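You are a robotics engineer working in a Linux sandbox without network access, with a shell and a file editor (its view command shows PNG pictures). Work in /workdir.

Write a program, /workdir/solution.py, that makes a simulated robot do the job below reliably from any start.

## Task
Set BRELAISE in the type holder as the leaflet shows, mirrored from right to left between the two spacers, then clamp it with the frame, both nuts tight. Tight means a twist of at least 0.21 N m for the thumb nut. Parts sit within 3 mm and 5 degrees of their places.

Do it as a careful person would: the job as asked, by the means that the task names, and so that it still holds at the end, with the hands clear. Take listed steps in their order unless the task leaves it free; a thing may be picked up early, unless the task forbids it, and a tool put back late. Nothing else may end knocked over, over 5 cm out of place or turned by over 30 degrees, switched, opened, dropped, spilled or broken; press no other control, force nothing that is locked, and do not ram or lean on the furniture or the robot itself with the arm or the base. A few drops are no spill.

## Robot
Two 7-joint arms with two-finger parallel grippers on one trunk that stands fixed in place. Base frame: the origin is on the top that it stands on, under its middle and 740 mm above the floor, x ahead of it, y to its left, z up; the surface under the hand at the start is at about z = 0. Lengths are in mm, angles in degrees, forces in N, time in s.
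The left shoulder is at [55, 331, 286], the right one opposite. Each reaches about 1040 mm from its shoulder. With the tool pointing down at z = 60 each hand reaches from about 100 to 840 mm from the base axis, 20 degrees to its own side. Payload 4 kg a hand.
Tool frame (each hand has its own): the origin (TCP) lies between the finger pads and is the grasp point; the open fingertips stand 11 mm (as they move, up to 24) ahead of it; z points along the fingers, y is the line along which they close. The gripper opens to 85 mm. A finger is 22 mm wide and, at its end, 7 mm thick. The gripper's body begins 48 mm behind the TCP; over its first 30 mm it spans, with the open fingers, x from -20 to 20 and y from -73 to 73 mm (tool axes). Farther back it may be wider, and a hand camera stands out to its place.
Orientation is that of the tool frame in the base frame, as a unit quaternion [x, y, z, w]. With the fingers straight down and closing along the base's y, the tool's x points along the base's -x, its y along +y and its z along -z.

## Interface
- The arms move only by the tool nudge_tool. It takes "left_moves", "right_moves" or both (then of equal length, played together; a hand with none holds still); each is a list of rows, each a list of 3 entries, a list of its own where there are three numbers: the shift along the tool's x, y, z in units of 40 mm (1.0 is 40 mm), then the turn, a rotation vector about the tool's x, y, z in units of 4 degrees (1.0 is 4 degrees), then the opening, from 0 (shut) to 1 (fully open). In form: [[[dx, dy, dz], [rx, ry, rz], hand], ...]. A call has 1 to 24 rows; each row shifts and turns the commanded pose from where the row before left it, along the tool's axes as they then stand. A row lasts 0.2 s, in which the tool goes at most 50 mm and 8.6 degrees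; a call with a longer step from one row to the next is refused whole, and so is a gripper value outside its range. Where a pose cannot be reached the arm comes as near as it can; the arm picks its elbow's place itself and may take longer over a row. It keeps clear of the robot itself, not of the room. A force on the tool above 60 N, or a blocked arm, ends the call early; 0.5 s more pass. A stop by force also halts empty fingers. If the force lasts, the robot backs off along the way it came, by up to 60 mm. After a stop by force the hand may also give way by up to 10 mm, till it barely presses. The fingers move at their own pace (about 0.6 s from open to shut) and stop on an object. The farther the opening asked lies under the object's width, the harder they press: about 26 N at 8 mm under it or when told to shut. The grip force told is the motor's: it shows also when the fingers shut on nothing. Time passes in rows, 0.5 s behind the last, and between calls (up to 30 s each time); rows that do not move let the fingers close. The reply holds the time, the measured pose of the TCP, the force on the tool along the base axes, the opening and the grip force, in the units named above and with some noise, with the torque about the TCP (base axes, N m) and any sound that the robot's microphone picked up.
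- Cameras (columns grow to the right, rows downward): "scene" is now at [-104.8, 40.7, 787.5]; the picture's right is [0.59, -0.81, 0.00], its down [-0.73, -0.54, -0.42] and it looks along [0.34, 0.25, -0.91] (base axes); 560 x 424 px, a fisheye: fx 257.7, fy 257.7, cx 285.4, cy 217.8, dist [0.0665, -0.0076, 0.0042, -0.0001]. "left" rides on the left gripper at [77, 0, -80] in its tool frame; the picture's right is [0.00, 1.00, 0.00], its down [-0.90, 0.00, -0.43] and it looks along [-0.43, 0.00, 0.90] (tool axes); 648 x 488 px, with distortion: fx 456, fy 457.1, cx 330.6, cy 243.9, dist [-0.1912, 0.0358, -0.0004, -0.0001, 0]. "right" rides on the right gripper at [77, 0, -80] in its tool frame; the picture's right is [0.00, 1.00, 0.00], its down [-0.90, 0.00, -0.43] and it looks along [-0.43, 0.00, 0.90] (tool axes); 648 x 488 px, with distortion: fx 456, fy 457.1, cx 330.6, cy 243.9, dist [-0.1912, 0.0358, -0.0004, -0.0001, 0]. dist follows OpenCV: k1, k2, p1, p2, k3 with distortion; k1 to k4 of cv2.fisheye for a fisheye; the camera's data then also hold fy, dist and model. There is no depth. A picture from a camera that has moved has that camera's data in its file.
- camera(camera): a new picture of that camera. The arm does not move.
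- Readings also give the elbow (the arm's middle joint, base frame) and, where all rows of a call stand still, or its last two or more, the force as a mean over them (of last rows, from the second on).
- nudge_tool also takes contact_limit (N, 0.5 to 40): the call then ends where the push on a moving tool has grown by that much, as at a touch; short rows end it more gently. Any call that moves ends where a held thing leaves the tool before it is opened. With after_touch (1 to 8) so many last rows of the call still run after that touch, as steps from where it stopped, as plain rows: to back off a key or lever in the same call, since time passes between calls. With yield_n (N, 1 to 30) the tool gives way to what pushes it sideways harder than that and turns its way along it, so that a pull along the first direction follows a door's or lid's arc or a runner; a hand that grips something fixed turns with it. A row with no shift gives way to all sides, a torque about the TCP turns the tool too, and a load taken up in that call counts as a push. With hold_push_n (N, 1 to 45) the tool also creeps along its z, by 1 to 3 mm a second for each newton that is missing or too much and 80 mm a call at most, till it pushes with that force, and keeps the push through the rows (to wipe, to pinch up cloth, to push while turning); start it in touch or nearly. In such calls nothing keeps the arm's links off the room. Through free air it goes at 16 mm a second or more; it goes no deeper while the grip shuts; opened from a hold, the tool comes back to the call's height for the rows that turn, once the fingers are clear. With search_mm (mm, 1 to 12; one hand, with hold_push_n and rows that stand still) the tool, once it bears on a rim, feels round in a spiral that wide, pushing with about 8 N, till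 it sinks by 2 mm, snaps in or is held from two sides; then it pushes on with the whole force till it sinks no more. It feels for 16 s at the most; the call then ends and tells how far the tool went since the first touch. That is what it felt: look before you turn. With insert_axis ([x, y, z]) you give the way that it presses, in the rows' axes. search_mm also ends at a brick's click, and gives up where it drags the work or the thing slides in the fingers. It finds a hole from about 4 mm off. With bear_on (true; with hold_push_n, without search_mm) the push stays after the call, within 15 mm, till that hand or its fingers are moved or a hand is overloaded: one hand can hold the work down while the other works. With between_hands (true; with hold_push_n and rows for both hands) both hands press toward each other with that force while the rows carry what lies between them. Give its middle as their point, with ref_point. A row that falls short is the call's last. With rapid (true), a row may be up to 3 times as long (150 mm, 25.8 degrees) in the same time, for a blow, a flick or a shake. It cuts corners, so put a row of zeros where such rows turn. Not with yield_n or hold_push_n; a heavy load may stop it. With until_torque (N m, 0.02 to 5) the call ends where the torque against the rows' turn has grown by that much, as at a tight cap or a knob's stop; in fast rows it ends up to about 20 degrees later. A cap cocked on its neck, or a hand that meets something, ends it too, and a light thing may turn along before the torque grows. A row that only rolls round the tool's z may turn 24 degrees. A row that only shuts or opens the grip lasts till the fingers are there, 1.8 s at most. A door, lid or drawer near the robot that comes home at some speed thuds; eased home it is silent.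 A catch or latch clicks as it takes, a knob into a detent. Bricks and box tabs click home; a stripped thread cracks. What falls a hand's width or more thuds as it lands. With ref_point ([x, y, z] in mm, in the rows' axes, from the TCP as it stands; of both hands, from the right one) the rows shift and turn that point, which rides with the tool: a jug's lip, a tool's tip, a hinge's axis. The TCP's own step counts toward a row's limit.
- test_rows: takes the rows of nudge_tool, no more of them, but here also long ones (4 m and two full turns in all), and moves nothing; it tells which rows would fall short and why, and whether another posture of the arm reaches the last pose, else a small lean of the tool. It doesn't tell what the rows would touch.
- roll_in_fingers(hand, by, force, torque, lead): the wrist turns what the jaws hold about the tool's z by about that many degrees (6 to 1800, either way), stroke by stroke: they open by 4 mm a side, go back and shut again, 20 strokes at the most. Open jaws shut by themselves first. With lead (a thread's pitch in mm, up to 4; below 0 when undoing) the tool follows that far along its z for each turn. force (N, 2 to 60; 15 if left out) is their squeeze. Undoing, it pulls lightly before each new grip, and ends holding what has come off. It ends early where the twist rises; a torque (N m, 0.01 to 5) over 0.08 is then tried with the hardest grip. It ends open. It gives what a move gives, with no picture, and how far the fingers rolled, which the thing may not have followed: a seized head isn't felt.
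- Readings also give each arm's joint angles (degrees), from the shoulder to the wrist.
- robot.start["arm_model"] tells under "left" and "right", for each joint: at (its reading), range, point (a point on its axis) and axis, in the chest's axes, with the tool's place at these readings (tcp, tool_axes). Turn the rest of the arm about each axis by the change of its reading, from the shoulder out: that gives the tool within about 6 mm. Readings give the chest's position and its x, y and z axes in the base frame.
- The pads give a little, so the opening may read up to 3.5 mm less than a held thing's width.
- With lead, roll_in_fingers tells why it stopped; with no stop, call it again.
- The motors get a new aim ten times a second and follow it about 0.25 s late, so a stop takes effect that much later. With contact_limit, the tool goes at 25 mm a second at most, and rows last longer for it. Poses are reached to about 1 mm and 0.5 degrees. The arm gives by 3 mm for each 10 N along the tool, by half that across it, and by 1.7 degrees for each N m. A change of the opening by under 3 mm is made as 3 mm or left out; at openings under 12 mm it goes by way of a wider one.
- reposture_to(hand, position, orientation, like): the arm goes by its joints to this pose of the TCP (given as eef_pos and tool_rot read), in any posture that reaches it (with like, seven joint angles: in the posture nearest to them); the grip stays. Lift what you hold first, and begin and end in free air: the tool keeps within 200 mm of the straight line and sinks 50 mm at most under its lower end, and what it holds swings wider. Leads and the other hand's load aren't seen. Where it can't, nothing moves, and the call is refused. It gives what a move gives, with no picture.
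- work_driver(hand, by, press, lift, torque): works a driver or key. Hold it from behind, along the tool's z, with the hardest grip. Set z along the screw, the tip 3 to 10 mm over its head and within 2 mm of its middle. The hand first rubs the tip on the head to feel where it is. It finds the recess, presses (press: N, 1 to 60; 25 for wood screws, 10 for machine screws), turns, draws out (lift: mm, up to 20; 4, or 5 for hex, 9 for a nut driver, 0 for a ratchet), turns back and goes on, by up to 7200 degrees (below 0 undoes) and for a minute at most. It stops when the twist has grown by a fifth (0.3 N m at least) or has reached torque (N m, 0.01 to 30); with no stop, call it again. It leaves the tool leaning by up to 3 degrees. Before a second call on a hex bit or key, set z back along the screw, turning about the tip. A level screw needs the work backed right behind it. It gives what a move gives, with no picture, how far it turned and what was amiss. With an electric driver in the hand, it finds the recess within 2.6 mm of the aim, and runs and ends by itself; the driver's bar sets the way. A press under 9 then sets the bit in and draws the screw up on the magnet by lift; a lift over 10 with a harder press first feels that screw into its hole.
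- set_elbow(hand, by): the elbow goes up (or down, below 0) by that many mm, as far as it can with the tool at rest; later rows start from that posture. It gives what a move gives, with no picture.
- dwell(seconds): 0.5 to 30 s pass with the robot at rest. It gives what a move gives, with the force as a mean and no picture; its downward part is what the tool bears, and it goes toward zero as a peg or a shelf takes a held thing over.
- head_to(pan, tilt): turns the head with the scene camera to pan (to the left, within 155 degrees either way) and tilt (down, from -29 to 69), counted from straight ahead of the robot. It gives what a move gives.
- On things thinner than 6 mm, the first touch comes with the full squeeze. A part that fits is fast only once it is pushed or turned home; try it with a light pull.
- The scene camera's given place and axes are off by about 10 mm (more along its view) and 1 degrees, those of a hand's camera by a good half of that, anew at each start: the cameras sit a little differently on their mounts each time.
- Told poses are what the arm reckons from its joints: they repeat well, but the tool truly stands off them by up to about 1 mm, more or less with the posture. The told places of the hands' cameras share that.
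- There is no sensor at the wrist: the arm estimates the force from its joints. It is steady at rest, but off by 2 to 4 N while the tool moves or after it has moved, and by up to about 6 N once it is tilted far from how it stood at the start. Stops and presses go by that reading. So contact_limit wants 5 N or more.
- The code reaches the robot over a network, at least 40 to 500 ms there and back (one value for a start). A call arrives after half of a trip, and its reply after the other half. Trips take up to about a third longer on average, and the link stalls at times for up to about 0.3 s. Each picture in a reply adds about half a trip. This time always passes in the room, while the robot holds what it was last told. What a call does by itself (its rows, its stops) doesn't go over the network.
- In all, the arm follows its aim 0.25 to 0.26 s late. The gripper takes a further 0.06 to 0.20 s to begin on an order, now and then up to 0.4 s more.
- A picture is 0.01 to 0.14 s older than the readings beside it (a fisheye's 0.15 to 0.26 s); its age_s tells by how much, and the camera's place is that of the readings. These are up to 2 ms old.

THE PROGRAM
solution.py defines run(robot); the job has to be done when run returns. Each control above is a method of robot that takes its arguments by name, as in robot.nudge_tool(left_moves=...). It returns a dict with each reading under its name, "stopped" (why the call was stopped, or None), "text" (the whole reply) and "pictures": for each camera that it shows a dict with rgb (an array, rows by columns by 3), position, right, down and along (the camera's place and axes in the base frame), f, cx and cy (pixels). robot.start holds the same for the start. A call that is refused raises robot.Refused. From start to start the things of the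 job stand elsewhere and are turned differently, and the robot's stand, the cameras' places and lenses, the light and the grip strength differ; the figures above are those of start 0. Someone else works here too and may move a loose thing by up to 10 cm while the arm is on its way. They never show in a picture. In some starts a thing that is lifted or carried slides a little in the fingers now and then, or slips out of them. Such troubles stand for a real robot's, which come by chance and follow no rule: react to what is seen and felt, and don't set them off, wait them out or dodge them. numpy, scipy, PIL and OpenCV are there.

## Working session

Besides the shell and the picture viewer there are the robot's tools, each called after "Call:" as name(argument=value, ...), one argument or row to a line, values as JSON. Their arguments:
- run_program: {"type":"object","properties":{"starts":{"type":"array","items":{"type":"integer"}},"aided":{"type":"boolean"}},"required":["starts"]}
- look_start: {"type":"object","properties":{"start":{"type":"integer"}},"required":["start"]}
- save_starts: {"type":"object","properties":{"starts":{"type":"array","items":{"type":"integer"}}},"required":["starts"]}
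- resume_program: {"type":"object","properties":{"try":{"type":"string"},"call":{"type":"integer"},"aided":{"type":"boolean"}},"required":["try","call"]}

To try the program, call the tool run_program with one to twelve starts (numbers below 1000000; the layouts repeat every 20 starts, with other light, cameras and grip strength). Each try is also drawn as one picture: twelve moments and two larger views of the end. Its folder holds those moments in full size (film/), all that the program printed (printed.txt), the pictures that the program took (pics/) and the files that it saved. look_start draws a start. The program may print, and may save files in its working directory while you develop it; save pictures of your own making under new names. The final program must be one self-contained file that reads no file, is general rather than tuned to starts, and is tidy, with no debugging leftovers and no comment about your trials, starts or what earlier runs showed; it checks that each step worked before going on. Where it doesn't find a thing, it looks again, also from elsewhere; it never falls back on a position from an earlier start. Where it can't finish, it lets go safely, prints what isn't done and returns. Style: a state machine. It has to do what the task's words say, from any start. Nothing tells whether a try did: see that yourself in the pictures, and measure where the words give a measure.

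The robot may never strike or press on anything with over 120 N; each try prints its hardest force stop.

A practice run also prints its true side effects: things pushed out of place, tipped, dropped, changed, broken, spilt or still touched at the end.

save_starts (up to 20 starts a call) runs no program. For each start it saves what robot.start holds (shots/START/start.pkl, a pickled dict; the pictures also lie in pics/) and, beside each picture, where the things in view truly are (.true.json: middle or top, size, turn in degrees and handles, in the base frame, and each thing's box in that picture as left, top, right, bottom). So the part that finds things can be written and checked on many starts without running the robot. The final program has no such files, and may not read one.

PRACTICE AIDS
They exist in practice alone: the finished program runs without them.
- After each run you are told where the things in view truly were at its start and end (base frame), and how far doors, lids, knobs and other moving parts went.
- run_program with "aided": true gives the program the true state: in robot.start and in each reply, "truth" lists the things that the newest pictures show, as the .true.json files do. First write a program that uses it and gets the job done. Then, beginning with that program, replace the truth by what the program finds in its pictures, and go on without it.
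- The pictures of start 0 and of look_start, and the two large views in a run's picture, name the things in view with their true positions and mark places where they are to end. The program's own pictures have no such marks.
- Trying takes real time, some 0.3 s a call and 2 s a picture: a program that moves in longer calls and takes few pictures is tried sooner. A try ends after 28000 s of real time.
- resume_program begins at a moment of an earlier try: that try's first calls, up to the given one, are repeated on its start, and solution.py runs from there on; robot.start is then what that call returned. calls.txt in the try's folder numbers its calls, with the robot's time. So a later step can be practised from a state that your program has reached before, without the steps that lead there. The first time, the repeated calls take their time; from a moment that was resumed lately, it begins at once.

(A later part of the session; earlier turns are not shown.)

```bash
cd /workdir/dev; cat p4_things.py p7_plan.py
```

```text
# ---------------------------------------------------------------------------------------------
# The things of the job. Each has its origin under its middle, x to the right and z up; y points
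# to the top of a letter and along the holder's handle.
# ---------------------------------------------------------------------------------------------

WORD = "BRELAISE"
FOOT, HEAD = 30.0, 24.0                     # lengths of a block below and above its shoulders
SHOULDER, FACE, RELIEF = 9.0, 20.0, 23.0    # heights on a block
STROKE = 3.2
END_LEAN = 105                              # a block that lies on its end is turned by this
CHANNEL_LENGTH, CHANNEL_WIDTH, CHANNEL_FLOOR, HOLDER_TOP = 167.6, 31.0, 16.2, 25.4
STUD_PLACE, STUD_TOP = 106.0, 44.0
HANDLE_PLACE, HANDLE_HEIGHT = 85.5, 20.0
FRAME_THICKNESS, NUT_HEIGHT, NUT_RADIUS = 6.0, 15.0, 14.0
COLLAR_HEIGHT, COLLAR_RADIUS = 5.0, 8.0
TRAY_FLOOR, FRAME_REST = 4.0, 16.0


def arc(x, y, wide, high, first, last):
    angle = np.radians(np.linspace(first, last, 13))
    return list(zip(x + wide * np.cos(angle), y + high * np.sin(angle)))


def bowl(stem, top, bottom, wide):
    return [(stem, top), *arc(0, (top + bottom) / 2, wide, (top - bottom) / 2, 90, -90), (stem, bottom)]


# The width of each block, and the middle lines of its letter as it prints.
GLYPHS = {
    "A": (21, [[(-7.5, -8), (0, 8), (7.5, -8)], [(-4.5, -3.2), (4.5, -3.2)]]),
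    "B": (18, [[(-6, -8), (-6, 8)], bowl(-6, 8, 0.3, 5.1), bowl(-6, 0.3, -8, 6)]),
    "E": (17, [[(5.5, 8), (-5.5, 8), (-5.5, -8), (5.5, -8)], [(-5.5, 0.3), (3.3, 0.3)]]),
    "I": (12, [[(0, 8), (0, -8)], [(-3, 8), (3, 8)], [(-3, -8), (3, -8)]]),
    "L": (16, [[(-5, 8), (-5, -8), (5, -8)]]),
    "P": (18, [[(-6, -8), (-6, 8)], bowl(-6, 8, -1, 5.2)]),
    "R": (19, [[(-6.5, -8), (-6.5, 8)], bowl(-6.5, 8, -0.3, 5.6), [(0, -0.3), (6.5, -8)]]),
    "S": (18, [arc(0, 4, 5.76, 4, 25, 270), arc(0, -4, 5.76, 4, 90, -155)]),
    "T": (20, [[(0, 8), (0, -8)], [(-6.8, 8), (6.8, 8)]]),
}


@dataclass(frozen=True, eq=False)
class Shape:
    name: str
    boxes: list         # poses and sizes of the boxes that make it up
    edges: np.ndarray
    period: int = 360   # it looks the same when turned by this about its z
    width: float = 0.0

    @cached_property
    def solid(self):
        return Boxes(self.boxes)

    @cached_property
    def corners(self):
        return corners_of(self.boxes)

    @cached_property
    def middle(self):
        return (self.corners.min(0) + self.corners.max(0)) / 2

    def lying(self, rotation):
        """Its pose when it lies turned like this, with its middle above the origin."""
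        turned = rotation @ shift(*-self.middle)
        return shift(z=-apply(turned, self.corners)[:, 2].min()) @ turned


def slab(length, width, bottom, top, x=0.0, y=0.0):
    return shift(x, y, (bottom + top) / 2), (length, width, top - bottom)


def walls(length, width, inner_length, inner_width, bottom, top):
    """Four boxes round an opening."""
    end, side = (length - inner_length) / 2, (width - inner_width) / 2
    return ([slab(end, width, bottom, top, x=k * (length - end) / 2) for k in (-1, 1)]
            + [slab(length, side, bottom, top, y=k * (width - side) / 2) for k in (-1, 1)])


@lru_cache(None)
def glyph_image(letter):
    """The mirrored letter as seen from above: 10 pixels a millimetre, rows along y, 401 a side."""
    x, y = np.meshgrid(*[np.arange(-200, 201) / 10] * 2)
    near = (np.abs(x) < 11) & (np.abs(y) < 11)
    points = np.c_[-x[near], y[near]]
    away = np.min([to_segment(points, np.array(a), np.array(b))
                   for line in GLYPHS[letter][1] for a, b in zip(line, line[1:])], 0)
    image = np.zeros(x.shape, np.float32)
    image[near] = away < STROKE / 2
    return image


def glyph_edges(letter):
    edges = []
    for contour in cv2.findContours(glyph_image(letter).astype(np.uint8), cv2.RETR_LIST, cv2.CHAIN_APPROX_NONE)[0]:
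        points = 0.99 * (contour[:, 0] / 10 - 20)
        along = np.roll(points, -5, 0) - np.roll(points, 5, 0)
        rows = np.c_[points, np.full(len(points), RELIEF - 0.15), along / norm(along, axis=1)[:, None], 0 * along[:, 0]]
        edges.append(rows[::16])
    return np.vstack(edges)


def block_shape(name, width, period=360):
    """A block's edges are bevelled, so they show a little inside its boxes."""
    half = [(FOOT / 2, 0.5), (FOOT / 2, SHOULDER - 0.2), (HEAD / 2, SHOULDER + 0.3), (HEAD / 2, FACE)]
    profile, side = half + [(-y, z) for y, z in reversed(half)], width / 2 - 0.1
    edges = [edge((-side, y, z), (side, y, z), 2) for y, z in profile]
    edges += [edge((x, *a), (x, *b), 2) for x in (-side, side)
              for a, b in zip(profile, profile[1:] + profile[:1]) if abs(a[0] - b[0]) + abs(a[1] - b[1]) > 4]
    boxes = [slab(width, FOOT, 0, SHOULDER), slab(width, HEAD, 0, FACE)]
    if name != "spacer":
        boxes.append(slab(width - 3, 19, 0, RELIEF))
    if name in GLYPHS:
        edges.append(glyph_edges(name))
    return Shape(name, boxes, np.vstack(edges), period, width)


def tray_shape(name, length, width, height):
    boxes = [slab(length, width, 0, TRAY_FLOOR)] + walls(length, width, length - 7, width - 7, 0, height)
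    edges = [outline(length, width, z, 7, 14) for z in (1, height - 0.3)]
    return Shape(name, boxes, np.vstack(edges), 180)


def holder_shape():
    boxes = [slab(250, 78, 0, 8), slab(244, 46, 0, CHANNEL_FLOOR), slab(8, 32, 16, 24, y=38), slab(22, 68, 9, 31, y=HANDLE_PLACE)]
    boxes += walls(244, 46, CHANNEL_LENGTH, CHANNEL_WIDTH, 0, HOLDER_TOP)
    boxes += [slab(6, 6, 0, STUD_TOP, x=x) for x in (-STUD_PLACE, STUD_PLACE)]
    edges = [outline(251, 77.3, 7.7, 7, 5), outline(243.6, 46, HOLDER_TOP, 4, 3), outline(244, 46, 8, 12, 5),
             outline(CHANNEL_LENGTH, CHANNEL_WIDTH, HOLDER_TOP, 2.5)]
    edges += [edge((x, 62, HANDLE_HEIGHT), (x, 104, HANDLE_HEIGHT), 4) for x in (-11.2, 11.2)]
    edges += [ring(x, STUD_TOP, 2, 10) for x in (-STUD_PLACE, STUD_PLACE)]
    return Shape("holder", boxes, np.vstack(edges))


def frame_shape():
    edges = [outline(244, 50, FRAME_THICKNESS, 4), outline(169, 26.3, FRAME_THICKNESS, 3), outline(244, 50, 0, 6)]
    edges += [ring(x, FRAME_THICKNESS, 3.75, 10) for x in (-STUD_PLACE, STUD_PLACE)]
    return Shape("frame", walls(244, 50, 169, 26.3, 0, FRAME_THICKNESS), np.vstack(edges), 180)


def nut_shape():
    """A knurled disc on a narrower collar."""
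    slats = [slab(1.96 * radius, 0.39 * radius, bottom, NUT_HEIGHT)
             for radius, bottom in ((NUT_RADIUS, COLLAR_HEIGHT), (COLLAR_RADIUS, 0))]
    edges = [ring(0, NUT_HEIGHT, NUT_RADIUS, 48), ring(0, COLLAR_HEIGHT, NUT_RADIUS, 48), ring(0, 0, COLLAR_RADIUS, 24)]
    edges += [ring(0, z, 3.15, 12) for z in (0, NUT_HEIGHT)]
    boxes = [(turn(Z, 22.5 * k) @ middle, size) for middle, size in slats for k in range(8)]
    return Shape("nut", boxes, np.vstack(edges), 1)


def leaflet_shape():
    board = shift(y=-96, z=3) @ turn(X, 61) @ shift(y=148.5)
    boxes = [(board @ shift(z=-40), (420, 297, 80)), slab(420, 100, 0, 200, y=50)]
    return Shape("leaflet", boxes, placed(board, outline(420, 297, 0, 12, 6)))


LETTERS = {name: block_shape(name, width, 180 if name in "IS" else 360) for name, (width, _) in GLYPHS.items()}
SPACER = block_shape("spacer", 14, 180)
UNREAD = [block_shape("block", width, 180) for width in (12.5, 17, 20.5)]
HOLDER, FRAME, NUT, LEAFLET = holder_shape(), frame_shape(), nut_shape(), leaflet_shape()
FRAME_ENDS = replace(FRAME, edges=FRAME.edges[np.abs(FRAME.edges[:, 3]) < 0.7])
TYPE_TRAY, CLAMP_TRAY = tray_shape("type tray", 200, 190, 11), tray_shape("clamp tray", 270, 150, 16)
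CLOTH_TRAY = Shape("cloth tray", [slab(190, 210, 0, 40), slab(150, 170, 0, 50)],
                   np.vstack([outline(189.5, 209.5, 39.8, 7, 20), outline(184, 204, 39.8, 7, 20)]), 180)
ROW = [SPACER, *(LETTERS[name] for name in WORD), SPACER]
STEPS = [*ROW, FRAME, NUT, NUT]


@dataclass(eq=False)
class Thing:
    shape: Shape
    pose: np.ndarray
    doubt: float = 0.0      # how far it may stand from that pose
    guessed: bool = False   # what it is and how it lies rest on a single view

    def boxes(self, grow=0.0):
        return [(self.pose @ middle, np.add(size, 2 * grow)) for middle, size in self.shape.boxes]

    def corners(self):
        return apply(self.pose, self.shape.corners)

    def middle(self):
        return apply(self.pose, [self.shape.middle])[0]

    def upright(self):
        return self.pose[2, 2] > 0.99


def name_of(shape):
    return f"letter {shape.name}" if shape.name in LETTERS else shape.name


def place_of(step):
    """The pose on the holder of the part for this step: the row from right to left, the frame, the nuts."""
    if step < len(ROW):
        right = CHANNEL_LENGTH / 2 - sum(shape.width for shape in ROW[:step])
        return Thing(ROW[step], shift(right - ROW[step].width / 2, 0, CHANNEL_FLOOR))
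    if step == len(ROW):
        return Thing(FRAME, shift(z=HOLDER_TOP))
    side = 1 if step == len(ROW) + 1 else -1
    return Thing(NUT, shift(side * STUD_PLACE, 0, HOLDER_TOP + FRAME_THICKNESS))


# ---------------------------------------------------------------------------------------------
# Planning: how to take a part, and where to put it
# ---------------------------------------------------------------------------------------------

HOVER = 55.0            # the hand looks from this far back before it takes a part
CARRY_HEIGHT = 56.0     # of a carried part's underside
STEEPEST_TILT = 63
STEEPEST_ROLL = 0.62    # the slope of the line along which the fingers close
ROLL_SWEEP = 150        # the hand turns a nut in strokes of about this many degrees
PAD_OUTLINE = np.array([(side * (5.95 + 5.05 * np.sin(a)), 0, 5.05 * np.cos(a) - 5.05)
                        for side in (-1, 1) for a in np.linspace(0, np.pi / 2, 6)]
                       + [(side * 11, 0, -back) for side in (-1, 1) for back in range(7, 37)])


@dataclass(frozen=True, eq=False)
class Grasp:
    tool: np.ndarray    # the tool's pose on the part
    width: float
    cost: float


@dataclass
class Move:
    arm: Arm
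    part: Thing
    grasp: Grasp
    opening: float
    mounts: bool        # the part goes straight to its place on the holder
    cost: float

    def tool(self):
        return self.part.pose @ self.grasp.tool


def tip_grasp(tip, width, cost):
    """A grasp from the pose of the point between the fingertips."""
    return Grasp(tip @ shift(z=-fingertip(width)), width, cost)


def tilt_of(tools):
    return np.degrees(np.arccos(np.clip(-tools[..., 2, 2], -1, 1)))


@lru_cache(None)
def mounting_grasps(shape):
    """Grasps with which a part can be put in its place on the holder."""
    if shape is NUT:
        return [tip_grasp(flat(0, 0, 6.5, 0) @ DOWN, 2 * NUT_RADIUS, 0)]
    grasps = []
    for side, tilt in product((0, 180), (0, -8, 8, -16, 16, -24, 24, -32, 32)):
        lean = turn(Z, side) @ turn(Y, tilt) @ DOWN
        pad = apply(lean, PAD_OUTLINE)
        if shape is FRAME:
            for offset, depth in product((20, 32, 44), (4, 1, -1.3)):
                tip = turn(Z, side) @ shift(-offset, 0, -depth - pad[:, 2].min()) @ turn(Y, tilt) @ DOWN
                grasps.append(tip_grasp(tip, 50, 0.4 * offset + 3 * (4 - depth)))
        elif abs(tilt) < 25:
            rise = SHOULDER + 2.2 - pad[:, 2].min()
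            flush = shape.width / 2 - 1.2 - pad[pad[:, 2] + rise < FACE + 2, 0].max()
            grasps.append(tip_grasp(shift(flush, 0, rise) @ lean, HEAD, 2 * abs(tilt)))
    return grasps


@lru_cache(None)
def relay_grasps(shape):
    """Grasps with which a part can be lifted, however it lies."""
    if shape is NUT:
        return [tip_grasp(flat(0, 0, 10, spin) @ turn(Y, tilt) @ DOWN @ shift(offset, 0, depth), 2 * NUT_RADIUS,
                          14 - 2 * depth + abs(offset))
                for spin, tilt, offset, depth in product(range(0, 360, 15), range(-180, 180, 10), (0, -5, 5), (6, 3.5, 1))]
    if shape is FRAME:
        return [tip_grasp(turn(Z, side) @ shift(offset, 0, 3) @ turn(Y, tilt) @ DOWN @ shift(z=depth), 50,
                          0.3 * abs(offset) + 12 - 4 * depth)
                for side, offset, tilt, depth in product((0, 180), range(-45, 46, 15), range(-40, 41, 10), (1.8, 0, -1.5))]
    grasps = []
    cells = np.array(list(product(np.arange(-15.5, 16), [0], np.arange(-15.5, 16))))
    for across in (np.eye(4), turn(Z, 90), turn(X, 90)):
        axes = shift(*shape.middle) @ across
        low, high = np.full(len(cells), np.inf), np.full(len(cells), -np.inf)
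        for box in shape.boxes:
            corners = apply(inv(axes), corners_of([box]))
            inside = ((cells > corners.min(0)) & (cells < corners.max(0)))[:, ::2].all(1)
            low[inside] = np.minimum(low[inside], corners[:, 1].min())
            high[inside] = np.maximum(high[inside], corners[:, 1].max())
        face, low, high = cells[high > low], low[high > low], high[high > low]
        for angle, offset, depth in product(range(0, 360, 9), (0, -3.5, 3.5, -7, 7), np.arange(-5, 10, 2)):
            tip = turn(Y, angle) @ shift(offset, 0, depth)
            x, _, z = apply(inv(tip), face).T
            outside = np.hypot(np.maximum(np.abs(x) - 5.95, 0), np.maximum(z + 5.05, 0)) - 5.05
            if not (outside < 0).any():
                continue
            least, most = low[outside < 2.5].min(), high[outside < 2.5].max()
            area = min(((outside < 0) & (low == least)).sum(), ((outside < 0) & (high == most)).sum())
            if area >= 25:
                tip = axes @ shift(y=(least + most) / 2) @ tip
                grasps += [tip_grasp(tip @ turn(Z, side), most - least, 2200 / area + abs(offset)) for side in (0, 180)]
    return grasps


def alike_poses(shape):
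    """The turns under which a part looks the same, as far as they give different grasps."""
    return turn(Z, np.arange(0, 360, max(shape.period, 15)))


def rests_for(part):
    """The rests in which to set a part down, the most useful first."""
    if part.upright() or part.shape is FRAME:
        return [np.eye(4)]
    if part.shape is NUT:
        return [np.eye(4), turn(X, 180)]
    lying = sorted([*turn(X, [END_LEAN, -END_LEAN, 180]), *turn(Y, [90, -90])],
                   key=lambda rest: norm(rest[2, :3] - part.pose[2, :3]))
    return [np.eye(4)] + (lying[1:] if lying[0][2, 2] < -0.9 else []) + lying[:1]


def workable(tools, boxes=None):
    """Whether the hand can work at these poses, with its body, camera and wrist clear of the table and the boxes."""
    spheres = np.vstack([hand_spheres(50.0), [(0, 0, -back, 44, 8) for back in (170, 220)]])
    spheres = spheres[spheres[:, 3] > 9.5]
    points = apply(tools, spheres[:, :3])
    free = points[..., 2]
    if boxes:
        free = np.minimum(free, boxes.distance(points.reshape(-1, 3), 60).reshape(free.shape))
    return ((free - spheres[:, 3] - spheres[:, 4]).min(-1) > 1) & (tilt_of(tools) <= STEEPEST_TILT)


def pad_heights(where, grasps):
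    """The tool poses of grasps on a part at this pose, and the heights of their pads' lowest points."""
    tools, widths = where @ [grasp.tool for grasp in grasps], np.array([grasp.width for grasp in grasps])
    return tools, apply(tools, PAD_OUTLINE[:12])[..., 2].min(-1) + fingertip(widths) * tools[..., 2, 2]


def landings(shape, rest, grasps, most_drop):
    """For each grasp a cost, and the part's pose above the origin from which it sinks into this rest.

    A part that is let go leaning a little rights itself, which spares the hand some of its tilt.
    """
    leans = [(np.eye(4), 0)]
    if rest[2, 2] > 0.99 and shape is NUT:
        leans += [(turn(Y, lean) @ turn(Z, spin), 1.1 * lean) for lean in (25, 45, 60) for spin in range(0, 360, 15)]
    elif rest[2, 2] > 0.99 and shape is not FRAME:
        leans += [(turn(X, 10 * k), 10 * abs(k)) for k in (-3, -2, -1, 1, 2, 3)]
        leans += [(turn(Y, 7 * k), 8 * abs(k)) for k in (-2, -1, 1, 2)]
    poses = np.array([shape.lying(lean @ rest) for lean, _ in leans])
    tools, heights = pad_heights(poses[:, None], grasps)
    drops = np.maximum(1.1 - heights, 0)
    cost = tilt_of(tools) * (0.6 + 0.008 * tilt_of(tools)) + 6 * drops + [[extra] for _, extra in leans]
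    cost[~workable(tools) | (np.abs(tools[..., 2, 1]) > 0.2) | (drops > most_drop)] = np.inf
    poses = poses[cost.argmin(0)]
    poses[:, 2, 3] += drops[cost.argmin(0), range(len(grasps))]
    return cost.min(0), poses


def takings(part, rest):
    """(cost, grasp) for the grasps that fit a part as it lies and can set it down in this rest, the best first."""
    grasps = relay_grasps(part.shape)
    tools, heights = pad_heights(part.pose, grasps)
    usable = np.flatnonzero(workable(tools) & (heights > 1.1) & (np.abs(tools[:, 2, 1]) < STEEPEST_ROLL))
    if not len(usable):
        return []
    cost = landings(part.shape, rest, [grasps[k] for k in usable], 3.5)[0]
    cost += 6 * np.maximum(3 - heights[usable], 0) + 0.008 * tilt_of(tools[usable]) ** 2
    return sorted(((c + grasps[k].cost, grasps[k]) for c, k in zip(cost, usable) if c < np.inf), key=first_of)


@lru_cache(None)
def finger_points(opening):
    """Some points of the fingers and their knuckles, for a first test of a grasp."""
    return np.array([(x, side * (opening / 2 + out), fingertip(opening) - back)
                     for side in (-1, 1) for out, back, wide in ((1, 1, 6), (5, 1, 6), (1, 5, 10), (6, 12, 10), (8, 44, 19))
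                     for x in (-wide, 0, wide)])


def load_spheres(shape, in_hand, margin=3.0):
    points = np.vstack([shape.corners, shape.edges[::3, :3]])
    return np.c_[apply(in_hand, points), np.tile([0.0, margin], (len(points), 1))]


def raised(tool, part):
    """The tool, lifted so that a part that it holds at this pose is at the height for carrying."""
    return shift(z=max(CARRY_HEIGHT - part.corners()[:, 2].min(), 22)) @ tool


def strain(angles):
    """A cost for postures near the ends of the joints' ranges."""
    near = np.maximum(np.abs(angles) - (JOINT_LIMITS - [20, 15, 20, 8, 30, 12, 25]), 0).sum(-1)
    return near + np.maximum(STRAIGHTEST_ELBOW + 12 - angles[..., 3], 0) + np.maximum(25 - np.abs(angles[..., 5]), 0)


class Planner:
    """Chooses arm, grasp and place from what the bench knows."""

    def __init__(self, bench, arms):
        self.bench, self.arms = bench, arms
        self.failed = []    # (arm, tool pose) of tries that went wrong

    @staticmethod
    def strokes(tools):
        """At the part, backed off along the fingers, and lifted."""
        return np.stack([tools, tools @ shift(z=-HOVER), shift(z=HOVER) @ tools], -3)

    def effort(self, arm, tools):
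        """A cost for working at these poses; infinite where the arm can't."""
        fits, angles = arm.reaches(self.strokes(tools))
        cost = 0.6 * tilt_of(tools) + strain(angles)
        for other, tool in self.failed:
            if other is arm:
                near = norm(tools[..., :3, 3] - tool[:3, 3], axis=-1) < 15
                cost = cost + 40 * (near & (norm(tools[..., :3, :3] - tool[:3, :3], axis=(-1, -2)) < 0.4))
        level = np.abs(tools[..., 2, 1]) < STEEPEST_ROLL
        return np.where(fits & level & (tilt_of(tools) <= STEEPEST_TILT), cost, np.inf)

    def clearance(self, arm, tool, width, opening, boxes):
        """The least room of the open hand on its way to a pose, and of the closed hand there."""
        stroke = np.array([tool @ shift(z=-back) for back in (0, 5, 12, 22, 36, HOVER)] + [shift(z=HOVER) @ tool])
        angles = arm.inverse(stroke, arm.inverse(tool)[0])[0]
        room = arm.room(angles[:1], boxes, width - 2)
        return min(room, arm.room(angles, boxes, opening)) if room > 0 else room

    def opening_for(self, arm, tool, width, boxes, narrow):
        for spare in (6, 4) if narrow else (13, 9):
            if self.clearance(arm, tool, width, width + spare, boxes) > (0.05 if narrow else 0.7):
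                return width + spare
        return None

    def mounting_effort(self, arm, grasp, place):
        """A cost for mounting a part held like this; infinite if it can't be done."""
        boxes = self.bench.boxes(but=[self.bench.holder], extra=[Thing(HOLDER, self.bench.holder.pose)])
        if place.shape is NUT:
            return self.rolling(arm, place.pose, grasp, boxes)[0]
        tool = place.pose @ grasp.tool
        cost = self.effort(arm, tool)
        if np.isfinite(cost) and self.clearance(arm, shift(-0.5 * place.pose[0, 0], -0.5 * place.pose[1, 0]) @ tool,
                                                grasp.width + 1, grasp.width + 8, boxes) > 0:
            return cost
        return np.inf

    def rolling(self, arm, stud, grasp, boxes):
        """The cost of turning a nut with this arm, and the hand's best pose at the start of a stroke."""
        tools = stud @ turn(Z, range(0, 360, 15)) @ grasp.tool
        cost = self.effort(arm, tools)
        angles = arm.inverse(tools)[0]
        free = np.array([np.isfinite(c) and arm.room(a, boxes, grasp.width + 9) > 0 for c, a in zip(cost, angles)])
        swept = np.all([np.roll(free, k) for k in range(ROLL_SWEEP // 15 + 1)], 0)
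        cost = np.where(swept, cost + 0.2 * np.abs(angles[:, 6] + ROLL_SWEEP / 2), np.inf)
        return cost.min(), tools[cost.argmin()]

    def roller(self, seat, busy):
        """The arm that best turns a nut on its stud, and its pose at the start of a stroke."""
        boxes = Boxes([box for thing in self.bench.things() for box in thing.boxes()
                       if thing.shape is not NUT])
        options = [(*self.rolling(arm, seat, mounting_grasps(NUT)[0], boxes), arm) for arm in self.arms]
        cost, tool, arm = min(options, key=lambda option: option[0] + 60 * (option[2] is not busy))
        if not np.isfinite(cost):
            raise Trouble("no hand can turn the nut")
        return arm, tool

    def mountings(self, place):
        """(cost, arm, grasp) for each way in which the part can be mounted."""
        ways = [(self.mounting_effort(arm, grasp, place) + grasp.cost, arm, grasp)
                for arm in self.arms for grasp in mounting_grasps(place.shape)]
        return [way for way in ways if np.isfinite(way[0])]

    def direct(self, part, ways, busy):
        """Options (cost, arm, grasp, pose of the part) that take it straight to its place, the best first."""
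        options, poses = [], part.pose @ alike_poses(part.shape)
        for cost, arm, grasp in ways if part.upright() else ():
            efforts = self.effort(arm, poses @ grasp.tool) + cost + 30 * (arm is not busy)
            options += [(effort, arm, grasp, where) for effort, where in zip(efforts, poses) if np.isfinite(effort)]
        return sorted(options, key=first_of)

    def best_move(self, parts, place, busy):
        """The next move toward filling a place with one of these parts; with no place, toward clearing them away.

        Where they are hemmed in, a neighbour that the job needs anyway is moved first.
        """
        ways = self.mountings(place) if place else []
        if place and not ways:
            raise Trouble(f"no hand can bring the {name_of(place.shape)} to its place")
        moves = [self.move(part, ways if place and part.shape is place.shape else [], busy) for part in parts]
        if not any(moves):
            moves = [self.move(other, [], busy) for other in self.bench.beside(parts[0]) if other.shape in STEPS]
        return min(filter(None, moves), key=lambda move: move.cost, default=None)

    def move(self, part, ways, busy):
        """The next move for a part: to its place if one grasp will do, else to a clear spot."""
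        boxes = self.bench.boxes(but=[part])
        direct = self.direct(part, ways, busy)
        for narrow in (False, True):
            for cost, arm, grasp, where in direct:
                opening = self.opening_for(arm, where @ grasp.tool, grasp.width, boxes, narrow)
                if opening:
                    return Move(arm, Thing(part.shape, where), grasp, opening, True, cost + 200 * narrow)
            for rest in rests_for(part):
                for cost, arm, grasp in self.relays(part, rest, boxes, busy):
                    opening = self.opening_for(arm, part.pose @ grasp.tool, grasp.width, boxes, narrow)
                    if opening and self.stage(arm, part, grasp, ways, [rest]):
                        return Move(arm, part, grasp, opening, False, cost + 100 + 200 * narrow)
        return None

    def relays(self, part, rest, boxes, busy):
        """Options (cost, arm, grasp) that take a part and can set it down in this rest, the best first."""
        ways = [(cost, grasp) for cost, grasp in takings(part, rest)
                if boxes.distance(apply(part.pose @ grasp.tool, finger_points(grasp.width + 4)), 5).min() > 0]
        options = []
        for arm in self.arms if ways else ():
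            tools = part.pose @ [grasp.tool for _, grasp in ways]
            efforts = np.where(workable(tools, boxes), self.effort(arm, tools), np.inf) + 30 * (arm is not busy)
            options += sorted(((effort + cost, arm, grasp) for effort, (cost, grasp) in zip(efforts, ways)
                               if effort < np.inf), key=first_of)[:200]
        return sorted(options, key=first_of)

    def onward(self, shape, poses, ways, boxes):
        """For each of these poses of one rest on the bare table, a cost for taking the part on from there."""
        part, costs = Thing(shape, poses[0]), [np.full(len(poses), 250.0)]
        if part.upright():
            for cost, arm, grasp in sorted(ways, key=first_of)[:6]:
                costs.append(cost + self.effort(arm, poses[:, None] @ alike_poses(shape) @ grasp.tool).min(1))
        else:
            for cost, grasp in next(filter(None, (takings(part, rest) for rest in rests_for(part))), [])[:8]:
                efforts = np.min([self.effort(arm, poses @ grasp.tool) for arm in self.arms], 0)
                costs.append(np.where(workable(poses @ grasp.tool, boxes), cost / 4 + efforts, np.inf))
        return np.min(costs, 0)

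    def stage(self, arm, part, grasp, ways, rests):
        """For a part held with this grasp: where to let it go, and the part as it will then lie. Else None."""
        shape, boxes = part.shape, self.bench.boxes(but=[part])
        spots = self.bench.spots(75, [part.middle(), self.bench.holder.middle()], [part])[:14]
        here = arm.inverse(part.pose @ grasp.tool)[0]
        for rest in rests if spots else ():
            (awkward,), (landing,) = landings(shape, rest, [grasp], 9 if shape is FRAME else 5)
            if awkward == np.inf:
                continue
            places = np.array([flat(x, y, 0, yaw) for x, y, _ in spots for yaw in range(0, 360, 15)])
            tools, settled = places @ landing @ grasp.tool, places @ shape.lying(rest)
            cost = self.effort(arm, tools) + 0.08 * np.abs(arm.inverse(tools)[0] - here).sum(1)
            cost += 1.5 * np.repeat(np.arange(len(spots)), 24) + self.onward(shape, settled, ways, boxes)
            for k in np.argsort(cost)[:np.isfinite(cost).sum()]:
                body = apply(settled[k], load_spheres(shape, np.eye(4))[:, :3])
                if (boxes.distance(body).min() > 15 and all(self.bench.on_table(point, 30) for point in body[:32])
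                        and self.clearance(arm, tools[k], grasp.width, grasp.width + 12, boxes) > 0):
                    return places[k] @ landing, Thing(shape, settled[k])
        return None
```

```bash
cd /workdir/dev; cat p8_hands.py p9_job.py
```

```text
# ---------------------------------------------------------------------------------------------
# Skills of the working hand
# ---------------------------------------------------------------------------------------------

SAFE_HEIGHT = 52.0      # above every part that may lie about unseen
UNSEEN_PARTS = Thing(Shape("unseen", [slab(3000, 3000, 0, 34)], None), np.eye(4))
NUT_TORQUE, NUT_LEAD = 0.4, 1.0
UNSEEN_ROOM = Boxes([slab(400, 1600, 0, 280, x=560)])


class Hands:
    """One arm works while the other is parked beside the table."""

    def __init__(self, robot):
        self.link = Link(robot)
        self.arms = left, right = [Arm(self.link, name) for name in ("left", "right")]
        left.other, right.other = right, left
        self.arm = left
        self.bench = None
        self.held = None    # the part in the fingers, with its pose in the tool frame
        self.looks = []     # where the camera stood when it looked for something

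    def hold(self, part):
        self.held = part
        self.arm.load = part and load_spheres(part.shape, part.pose)

    def holds(self):
        return self.held is not None and self.arm.width() > 6

    def aloft(self, arm, tool):
        """A pose, raised until hand and load clear what may lie on the table."""
        spheres = hand_spheres(round(max(arm.opening, arm.width()), 1))
        spheres = spheres if arm.load is None else np.vstack([spheres, arm.load])
        lowest = (apply(tool, spheres[:, :3])[:, 2] - spheres[:, 3]).min()
        return shift(z=max(SAFE_HEIGHT - lowest, 0)) @ tool

    def rise(self, arm):
        """Go straight up into the clear, as far as the arm can."""
        tool = self.aloft(arm, arm.aim)
        why = arm.line(tool, step=14) if tool[2, 3] > arm.aim[2, 3] + 1 else None
        arm.expect(why != "out of reach" and why)

    def go(self, tool, arm=None):
        """Rise, travel and come down to a pose."""
        arm = arm or self.arm
        distance, angle = gap(arm.aim, tool)
        if distance > 20 or angle > 12:
            self.rise(arm)
            arm.travel(self.aloft(arm, tool), self.bench.boxes(extra=[UNSEEN_PARTS]))
        arm.move(tool)

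    def park(self, arm):
        if arm.parked:
            return
        if self.bench:
            self.go(arm.parking, arm)
        else:
            arm.move(shift(z=max(350 - arm.aim[2, 3], 0)) @ arm.aim)
            arm.travel(arm.parking, UNSEEN_ROOM)
        arm.parked = True

    def engage(self, arm):
        self.park(arm.other)
        self.arm, arm.parked = arm, False
        if not arm.camera.calibrated:
            self.calibrate()
        return arm

    def calibrate(self):
        """Find the place of the hand's camera from its fingers, seen against bare table."""
        arm, boxes = self.arm, self.bench.boxes(extra=[UNSEEN_PARTS])
        for x, y, _ in self.bench.spots(70, [arm.shoulder + [400, 0, 0], self.bench.holder.middle()])[:8]:
            tools = shift(x, y, 105) @ turn(Z, range(0, 360, 30)) @ DOWN @ shift(55)
            angles, fits = arm.inverse(tools)
            for k in np.argsort(strain(angles) + np.abs(angles - arm.angles()).max(1)):
                if fits[k] and arm.room(angles[k], boxes, FULL_OPENING) > 0:
                    self.go(tools[k])
                    shots = []
                    for opening in (FULL_OPENING, 38):
                        arm.grip(opening, 4)
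                        shots.append((self.link.picture(arm.name), arm.width()))
                    if arm.camera.calibrate(shots):
                        return
                    break
        raise Trouble(f"the {arm.name} camera doesn't show its fingers plainly")

    def survey(self, pan, tilt):
        """The head's view of the table."""
        self.link.call("head_to", pan=pan, tilt=tilt)
        self.link.call("dwell", seconds=0.5)
        picture = self.link.picture("scene")
        view = View(picture, told_pose(picture))
        view.hide_capsules(self.arm.body() + self.arm.capsules() + self.arm.other.capsules())
        return view

    def observe(self):
        """Take a picture with the working hand, and bring what is known up to date."""
        arm = self.arm
        view = arm.camera.view(self.link.picture(arm.name), arm.pose(), arm.width())
        view.hide_capsules(arm.body() + arm.other.capsules())
        if self.held:
            self.hold(see_held(view, self.held) or self.held)
            for box in Thing(self.held.shape, view.tool @ self.held.pose).boxes(0.5):
                view.hide(corners_of([box]))
        self.bench.update(view)
        return view

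    def look_at(self, point, distance=320, slant=0):
        """Observe a point from a side not tried lately. Returns the view, or None if no camera gets one."""
        leans = [np.eye(4)] + [turn(Z, side) @ turn(Y, tilt) @ turn(Z, -side)
                               for tilt in (18, 36) for side in range(0, 360, 45)]
        turns = np.vstack([lean @ turn(Z, range(0, 360, 20)) @ DOWN for lean in leans])
        options = []
        for arm in self.arms:
            cameras = turns @ arm.camera.mount
            sights = cameras[:, :3, :3] @ [0, -0.12, 1]
            eyes = point - distance * sights
            tools = turns.copy()
            tools[:, :3, 3] = eyes - cameras[:, :3, 3]
            angles, fits = arm.inverse(tools)
            slants = np.degrees(np.arccos(np.clip(-sights[:, 2], -1, 1)))
            cost = 0.5 * np.abs(angles - arm.angles()).max(1) + tilt_of(tools) + 0.05 * (slants - slant) ** 2
            cost += strain(angles) + 60 * (arm is not self.arm) + 3 * np.maximum(np.abs(angles[:, 0]) - 105, 0)
            for age, eye in enumerate(self.looks[:-9:-1]):
                cost += np.maximum(0.4 * distance + 3 * slant - norm(eyes - eye, axis=1), 0) * (1.5 if age < 2 else 0.3)
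            options += [(cost[k], arm, tools[k], angles[k], eyes[k]) for k in np.flatnonzero(fits & (slants < 46))]
        boxes = self.bench.boxes(extra=[UNSEEN_PARTS])
        for _, arm, tool, angles, eye in sorted(options, key=first_of):
            sight = np.linspace(eye, point, 30)
            open_sight = min((to_segment(sight, a, b) - radius).min() for a, b, radius in arm.body()) > 15
            if open_sight and arm.room(angles, boxes, FULL_OPENING) > 5:
                self.engage(arm)
                arm.opening = FULL_OPENING
                self.go(tool)
                self.looks.append(eye)
                return self.observe()
        return None

    def look_round(self, point, distance):
        """Views of a point from three sides, brought into line with one another by the holder where it shows."""
        views = [(self.look_at(point, distance, 32), self.bench.holder.pose) for _ in range(3)]
        views = [(view, holder) for view, holder in views if view]
        if len(views) < 2:
            raise Trouble("no camera gets a look there")
        for view, holder in views if apart(shift(*point), self.bench.holder.pose) < 60 else ():
            view.camera = self.bench.holder.pose @ inv(holder) @ view.camera
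        return [view for view, _ in views]

    def tool_for(self, where):
        """The tool's pose that puts the held part at a pose on the holder."""
        return self.bench.holder.pose @ where @ inv(self.held.pose)

    def miss(self, where):
        """How the held part stands off a pose on the holder, along and about the holder's axes."""
        return untwist(inv(self.bench.holder.pose @ where) @ self.arm.pose() @ self.held.pose)

    def align(self, where, tolerance):
        """Bring the held part to a pose on the holder, by pictures and the arm's readings."""
        for _ in range(3):
            self.arm.move(self.tool_for(where), step=10)
            before = self.tool_for(where)
            self.watch()
            if max(gap(before, self.tool_for(where))) < 1.5:
                break
        self.steer(where, tolerance)

    def watch(self):
        """Observe while mounting a part; the holder has to show."""
        self.observe()
        if self.bench.holder.doubt:
            raise Trouble("the type holder isn't where it was")
        if not self.holds():
            raise Trouble(f"the {name_of(self.held.shape)} has slipped out of the fingers")

    def steer(self, where, tolerance):
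        """Make up for what the arm falls short of a pose on the holder."""
        goal = self.bench.holder.pose @ where
        for _ in range(4):
            miss = self.miss(where)
            if (np.abs(miss) < tolerance).all():
                return
            self.arm.move(goal @ twist(-0.7 * miss) @ inv(goal) @ self.arm.aim)

    def shift_by(self, x=0.0, y=0.0, z=0.0):
        """Shift gently along the holder's axes; the arm gives way to what it meets."""
        total = self.bench.holder.pose[:3, :3] @ [x, y, z]
        self.arm.expect(self.arm.line(shift(*total) @ self.arm.aim, 2.5))

    def lower(self, depth, wiggle):
        """Go straight down, or down a helix of this radius to feel for a close fit."""
        count, start = int(np.ceil(depth / (0.35 if wiggle else 2.5))), self.arm.aim
        helix = [shift(wiggle * np.cos(k), wiggle * np.sin(k), -depth * k / count) @ start for k in range(1, count)]
        self.arm.expect(self.arm.follow(helix + [shift(z=-depth) @ start]))

    def roll(self, degrees):
        """Turn a nut clockwise with the fingers. Returns whether the twist rose to the tightening torque."""
        arm = self.arm
        reply = self.link.call("roll_in_fingers", hand=arm.name, by=degrees, force=15, torque=NUT_TORQUE, lead=NUT_LEAD)
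        arm.aim, arm.opening = arm.pose(), arm.width()
        return "torque asked" in (reply["stopped"] or "")

    def release(self, spare):
        """Open the fingers a little and draw back along them."""
        arm = self.arm
        arm.grip(arm.width() + spare, 3)
        self.hold(None)
        why = arm.line(arm.aim @ shift(z=-HOVER), step=14)
        arm.expect(why != "out of reach" and why)

    def retreat(self):
        """Leave an awkward posture for an easy one, high above the table."""
        arm = self.arm
        outward = (arm.aim[:3, 3] - arm.shoulder) * [1, 1, 0]
        spot = arm.shoulder * [1, 1, 0] + outward / norm(outward) * np.clip(norm(outward), 380, 560)
        arm.line(shift(z=max(130 - arm.aim[2, 3], 0)) @ arm.aim, step=14)
        ready = flat(*spot[:2], 330, np.degrees(np.arctan2(outward[1], outward[0])) + 180) @ DOWN
        arm.reposture(arm.inverse(ready)[0])


# ---------------------------------------------------------------------------------------------
# The job, as a state machine
# ---------------------------------------------------------------------------------------------

MOST_TROUBLES, MOST_STATES = 12, 260    # in any one step, before the job is given up
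WIGGLES = (0.0, 0.0, 1.3, 2.2)


class State(Enum):
    SURVEY = auto()         # find the table and the large things with the head
    CHOOSE = auto()         # decide what to do next
    SEARCH = auto()         # look for the next part with a hand's camera
    STUDY = auto()          # look from several sides at what one view leaves in doubt
    APPROACH = auto()       # go above a part and look at it closely
    GRASP = auto()
    SET_DOWN = auto()       # stand the held part on a clear spot, to take it anew
    SET_BLOCK = auto()
    LAY_FRAME = auto()
    START_NUT = auto()
    CHECK = auto()          # see that the part just let go sits in its place
    INSPECT = auto()        # go over the whole holder: before it is clamped, and after a mishap
    TIGHTEN = auto()
    RECOVER = auto()
    FINISH = auto()
    DONE = auto()


class Job:
    """Each state is a method that returns the next state. Any trouble leads to RECOVER."""

    def __init__(self, robot):
        self.robot = robot
        self.hands = Hands(robot)
        self.bench = self.planner = self.move = None
        self.trying = []                # the arm and the tool's pose that the present step aims at
        self.last_seen = None           # where the search for the next part begins
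        self.suspect = None             # the point to study
        self.lost = []                  # the shapes of parts that may have fallen on the holder
        self.in_doubt = False           # whether the mounted parts may have been disturbed
        self.nuts = {}                  # for the step of each started nut: the twists that it still has to bear
        self.trays_seen = set()
        self.troubles, self.states = Counter(), Counter()
        self.given_up = False

    def run(self, state=State.SURVEY):
        while state is not State.DONE:
            self.states[self.step] += 1
            if self.states[self.step] > MOST_STATES or self.troubles[self.step] > MOST_TROUBLES:
                self.given_up = True
            if self.given_up and state is not State.FINISH and not self.hands.holds():
                state = State.FINISH
            try:
                state = getattr(self, state.name.lower())()
            except (Trouble, self.robot.Refused) as trouble:
                print(f"{state.name}: {trouble}")
                self.troubles[self.step] += 1
                state = State.FINISH if self.given_up else State.RECOVER

    @property
    def step(self):
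        return len(self.bench.mounted) if self.bench else 0

    @property
    def place(self):
        """The part of this step, at its pose on the holder."""
        return place_of(self.step)

    @property
    def goal(self):
        """The same in the base frame."""
        return Thing(self.place.shape, self.bench.holder.pose @ self.place.pose)

    def survey(self):
        hands = self.hands
        for arm in hands.arms:
            hands.park(arm)
        for pan, tilt in ((0, 62), (25, 58), (-25, 58), (0, 48), (50, 62), (-50, 62)):
            table, things = read_scene(hands.survey(pan, tilt))
            if any(thing.shape is HOLDER for thing in things):
                self.bench = hands.bench = Bench(table, things)
                self.planner = Planner(self.bench, hands.arms)
                return State.CHOOSE
        raise Trouble("the type holder isn't to be seen")

    def choose(self):
        bench = self.bench
        self.trying = []
        if bench.holder.doubt:
            self.hands.look_at(bench.holder.middle(), 290)
            return State.CHOOSE
        strays = bench.in_the_way() if self.step <= len(ROW) else []
        if self.lost or not strays and (self.in_doubt or self.step == len(ROW) and not bench.row_proved):
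            return State.INSPECT
        if any(self.nuts.values()):
            return State.TIGHTEN
        if self.step == len(STEPS):
            return State.FINISH
        parts, goal = (strays[:1], None) if strays else (self.candidates(), self.goal)
        if not parts:
            return State.SEARCH
        for thing in bench.loose:
            if thing.guessed and min(norm(thing.middle() - part.middle()) for part in parts) < 45:
                self.suspect = thing.middle()
                return State.STUDY
        for tray in bench.doubtful_beside(parts + [self.goal]):
            if tray.shape not in self.trays_seen:
                self.trays_seen.add(tray.shape)
                self.hands.look_at(tray.middle(), 330)
                return State.CHOOSE
        self.move = self.planner.best_move(parts, goal, self.hands.arm)
        if not self.move:
            bench.mistrust(parts)
            raise Trouble(f"no hand can take the {name_of(parts[0].shape)} where it lies")
        return State.APPROACH

    def candidates(self):
        """The loose parts that may be the one for this step."""
        shape = self.place.shape
        parts = [part for part in self.bench.loose if part.shape is shape]
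        if not parts and shape.name in LETTERS:
            parts = [part for part in self.bench.loose if part.shape in UNREAD and not part.upright()]
        return parts

    def search(self):
        bench = self.bench
        home = bench.large.get(TYPE_TRAY if self.place.shape in ROW else CLAMP_TRAY, bench.holder)
        near = home.middle() if self.last_seen is None else self.last_seen
        self.suspect = bench.next_hint(near)
        if self.suspect is not None:
            return State.STUDY
        point = bench.next_unseen(near)
        if point is None:
            bench.forget_seen()
            self.lost = [self.place.shape]
            raise Trouble(f"the {name_of(self.place.shape)} isn't to be seen")
        self.hands.look_at(point)
        return State.CHOOSE

    def study(self):
        self.bench.study(self.hands.look_round(self.suspect, 200), self.suspect)
        return State.CHOOSE

    def approach(self):
        move, hands = self.move, self.hands
        self.last_seen, self.trying = move.part.middle(), [(move.arm, move.tool())]
        arm = hands.engage(move.arm)
        arm.opening = move.opening
        hands.go(move.tool() @ shift(z=-HOVER))
        hands.observe()
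        part = self.bench.again(move.part)
        if not part:
            self.bench.forget_seen()
            return State.CHOOSE
        move.part = part
        clearance = self.planner.clearance(arm, move.tool(), move.grasp.width, move.opening, self.bench.boxes([part]))
        return State.GRASP if clearance > -0.3 else State.CHOOSE

    def grasp(self):
        move, hands, arm = self.move, self.hands, self.hands.arm
        tool = move.tool()
        arm.move(tool @ shift(z=-32), step=14)
        if arm.line(tool, step=5, contact_limit=10):
            self.bench.mistrust([move.part])
            raise Trouble(f"the fingers met something beside the {name_of(move.part.shape)}")
        arm.grip(0)
        for _ in range(2):
            if move.mounts and move.part.shape in ROW and abs(arm.width() - FOOT) < 2:
                arm.grip(move.opening)
                arm.line(shift(z=1.5) @ arm.aim)
                arm.grip(0)
        self.bench.loose.remove(move.part)
        if not -5 < arm.width() - move.grasp.width < (3 if move.mounts else 7):
            self.bench.forget_seen()
            raise Trouble(f"the fingers missed the {name_of(move.part.shape)}")
        hands.hold(Thing(move.part.shape, centred(inv(arm.pose()) @ move.part.pose, inv(move.grasp.tool))))
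        arm.move(raised(arm.aim, move.part), step=12)
        if not move.mounts:
            return State.SET_DOWN
        return {FRAME: State.LAY_FRAME, NUT: State.START_NUT}.get(move.part.shape, State.SET_BLOCK)

    def set_down(self):
        hands, arm = self.hands, self.hands.arm
        wanted = self.step < len(STEPS) and hands.held.shape is self.place.shape
        ways = self.planner.mountings(self.goal) if wanted else []
        goal = None
        for _ in range(4):
            if not hands.holds():
                raise Trouble(f"the {name_of(hands.held.shape)} has slipped out of the fingers")
            if goal and self.bench.boxes().distance(goal.corners()).min() > 10:
                break
            part = Thing(hands.held.shape, arm.pose() @ hands.held.pose)
            grasp = Grasp(inv(hands.held.pose), arm.width(), 0)
            plan = self.planner.stage(arm, part, grasp, ways, rests_for(part))
            if not plan:
                raise Trouble(f"there is no room to set down the {name_of(part.shape)}")
            landing, goal = plan
            self.trying = [(arm, landing @ grasp.tool)]
            hands.go(raised(landing @ grasp.tool, Thing(part.shape, landing)))
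            hands.observe()
        tool = landing @ inv(hands.held.pose)
        arm.move(shift(z=14) @ tool, step=14)
        arm.line(shift(z=-3) @ tool, step=3, contact_limit=8)
        self.bench.loose.append(goal)
        self.last_seen = goal.middle()
        hands.release(12)
        hands.observe()
        return State.CHOOSE

    def set_block(self):
        """Lower the block into the channel a little to the left of its place, and slide it up to the row."""
        hands, place, row = self.hands, self.place, self.bench.mounted
        last = self.step == len(ROW) - 1
        space = (3.0 if last else 5.0) + (max(place_of(self.step - 1).pose[0, 3] - row[-1].pose[0, 3], 0) if row else 0)
        beside = shift(-space) @ place.pose
        hands.go(hands.tool_for(shift(z=CARRY_HEIGHT - CHANNEL_FLOOR) @ beside))
        hands.watch()
        hands.align(shift(z=HOLDER_TOP + 4 - CHANNEL_FLOOR) @ beside, [1.2, 0.35, 1.2, 1, 1.5, 0.7])
        self.in_doubt = True
        if last:
            hands.shift_by(x=space + 1.2)
        for wiggle in WIGGLES:
            hands.lower(9, wiggle)
            if hands.arm.lag()[2] < 2:
                break
            hands.shift_by(z=9)
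        else:
            raise Trouble(f"the {name_of(place.shape)} doesn't go into the channel")
        miss = hands.miss(place.pose)
        hands.shift_by(x=(0 if last else 2.5) - miss[0], z=1.5 - miss[2])
        hands.shift_by(z=-3)
        if np.abs(hands.miss(place.pose)[:3]).max() > 3:
            raise Trouble(f"the {name_of(place.shape)} doesn't seat")
        return self.let_go(9)

    def lay_frame(self):
        """Lower the frame onto the studs, over the heads of the blocks, and onto their shoulders."""
        hands, place = self.hands, self.place
        tolerance = [0.5, 0.35, 1.2, 0.7, 0.5, 0.2]
        heights = [STUD_TOP + 3 - HOLDER_TOP, 14, 6, 0]
        hands.go(hands.tool_for(shift(z=35) @ place.pose))
        hands.watch()
        hands.align(shift(z=heights[0]) @ place.pose, tolerance)
        self.in_doubt = True
        for high, low in zip(heights, heights[1:]):
            for wiggle in WIGGLES:
                hands.lower(hands.miss(place.pose)[2] - low + (low == 0), wiggle)
                hands.watch()
                miss = hands.miss(shift(z=low) @ place.pose)
                if miss[2] + STUD_PLACE * np.radians(abs(miss[4])) < 2.5:
                    break
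                hands.shift_by(z=high - low)
                hands.align(shift(z=high) @ place.pose, tolerance)
            else:
                raise Trouble("the frame doesn't go down")
        return self.let_go(12)

    def start_nut(self):
        """Set the nut on its stud and give it a first turn."""
        hands, arm, bench = self.hands, self.hands.arm, self.bench
        _, tool = self.planner.rolling(arm, self.goal.pose, mounting_grasps(NUT)[0], bench.boxes())
        spin = yaw_of(inv(bench.holder.pose) @ tool @ hands.held.pose)
        over = shift(z=STUD_TOP + 3 - self.place.pose[2, 3]) @ self.place.pose @ turn(Z, spin)
        hands.go(hands.tool_for(shift(z=20) @ over))
        hands.watch()
        hands.align(over, [0.5, 0.5, 1.2, 1, 1, 9])
        if gap(hands.held.pose, inv(mounting_grasps(NUT)[0].tool))[0] > 5:
            raise Trouble("the nut has slid in the fingers")
        hands.shift_by(z=-6)
        if arm.lag()[2] < 1:
            hands.shift_by(z=-4)
        hands.roll(3 * 144)
        return self.let_go(2)

    def let_go(self, spare):
        self.bench.mounted.append(self.place)
        self.hands.release(spare)
        return State.CHECK

    def check(self):
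        bench, step = self.bench, self.step - 1
        self.in_doubt = not bench.see_mounted([self.hands.observe()], step) or bool(bench.holder.doubt)
        if STEPS[step] is NUT:
            self.nuts = {**dict.fromkeys(self.nuts, 1), step: 2}
        self.last_seen = None
        bench.forget_seen()
        return State.CHOOSE

    def inspect(self):
        """Find what has fallen on the holder; with nothing in the way, see that each mounted part is in its place."""
        bench = self.bench
        views = self.hands.look_round(bench.holder.pose[:3, 3] + [0, 0, HOLDER_TOP], 250)
        unclamped = range(self.step) if self.step <= len(ROW) else [self.step - 1]
        missing = [step for step in unclamped if not bench.see_mounted(views, step)]
        lost, self.lost = set(self.lost), []
        for shape in lost & {SPACER, NUT}:
            bench.search_holder(views, shape)
        self.suspect = bench.stray_brass(views) if lost - {SPACER, FRAME, NUT} else None
        if self.suspect is not None:
            return State.STUDY
        if bench.holder.doubt or missing and bench.in_the_way():
            return State.CHOOSE
        if missing:
            views = self.hands.look_round(bench.on_holder()[missing[0]].middle(), 200)
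            missing = [step for step in missing if not bench.see_mounted(views, step)]
        if missing:
            self.last_seen = bench.on_holder()[missing[0]].middle()
            self.lost = [STEPS[step] for step in missing]
            self.nuts = {step: twists for step, twists in self.nuts.items() if step < missing[0]}
            bench.unmount(missing)
            bench.forget_seen()
            raise Trouble(f"the {name_of(STEPS[missing[0]])} isn't in its place")
        self.in_doubt, bench.row_proved = False, self.step >= len(ROW)
        return State.CHOOSE

    def tighten(self):
        """Turn a nut until it bears the tightening torque, and see that it then lies on the frame."""
        hands, bench = self.hands, self.bench
        step = max(step for step, twists in self.nuts.items() if twists)
        seat = bench.holder.pose @ place_of(step).pose
        arm, tool = self.planner.roller(seat, hands.arm)
        hands.engage(arm)
        arm.opening = 2 * NUT_RADIUS + 14
        hands.go(shift(z=HOVER) @ tool)
        self.in_doubt = not bench.see_mounted([hands.observe()], step)
        if bench.holder.doubt:
            raise Trouble("the type holder isn't where it was")
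        height = bench.mounted[step].pose[2, 3] - place_of(step).pose[2, 3]
        stud = bench.holder.pose @ shift(z=max(height, 0)) @ place_of(step).pose
        tool = shift(*stud[:3, 3] - seat[:3, 3]) @ tool
        arm.move(shift(z=22) @ tool, step=14)
        arm.expect(arm.line(tool, step=5, contact_limit=10))
        twisted = hands.roll(10 * 144)
        hands.release(2)
        if twisted and self.nuts[step] == 1 and height > 2.5 and not self.in_doubt:
            raise Trouble("the nut binds before it reaches the frame")
        self.nuts[step] = self.nuts[step] - 1 if twisted else 2
        return State.CHOOSE

    def recover(self):
        hands, arm = self.hands, self.hands.arm
        if not self.bench:
            return State.SURVEY
        self.planner.failed += [*self.trying, (arm, arm.aim)]
        self.trying = []
        arm.follow([arm.aim] * 3)
        if hands.held and apart(arm.aim, self.bench.holder.pose) < 260:
            self.in_doubt, self.lost = True, [hands.held.shape] + [SPACER] * (hands.holds() and self.step < len(ROW))
        if hands.held and not hands.holds():
            self.last_seen = arm.aim[:3, 3] * [1, 1, 0]
            self.bench.forget_seen()
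            hands.hold(None)
        if not hands.held and arm.aim[2, 3] < 85:
            hands.release(9)
        hands.rise(arm)
        if np.abs(arm.angles() - arm.inverse(arm.aim, arm.angles())[0]).max() > 30 or not arm.inverse(arm.aim)[1]:
            hands.retreat()
        if not hands.held:
            arm.grip(FULL_OPENING, 4)
        hands.observe()
        return State.SET_DOWN if hands.held else State.CHOOSE

    def finish(self):
        hands, arm = self.hands, self.hands.arm
        for shape in STEPS[self.step:]:
            print(f"Not done: the {name_of(shape)} isn't mounted")
        for _ in filter(None, self.nuts.values()):
            print("Not done: a nut isn't tight")
        try:
            if hands.holds():
                arm.line(shift(z=-arm.aim[2, 3]) @ arm.aim, step=5, contact_limit=8)
            if hands.holds() or arm.aim[2, 3] < 85:
                hands.release(9)
            hands.park(arm)
        except (Trouble, self.robot.Refused):
            arm.line(shift(z=100) @ arm.aim)
        return State.DONE


def run(robot):
    Job(robot).run()
```

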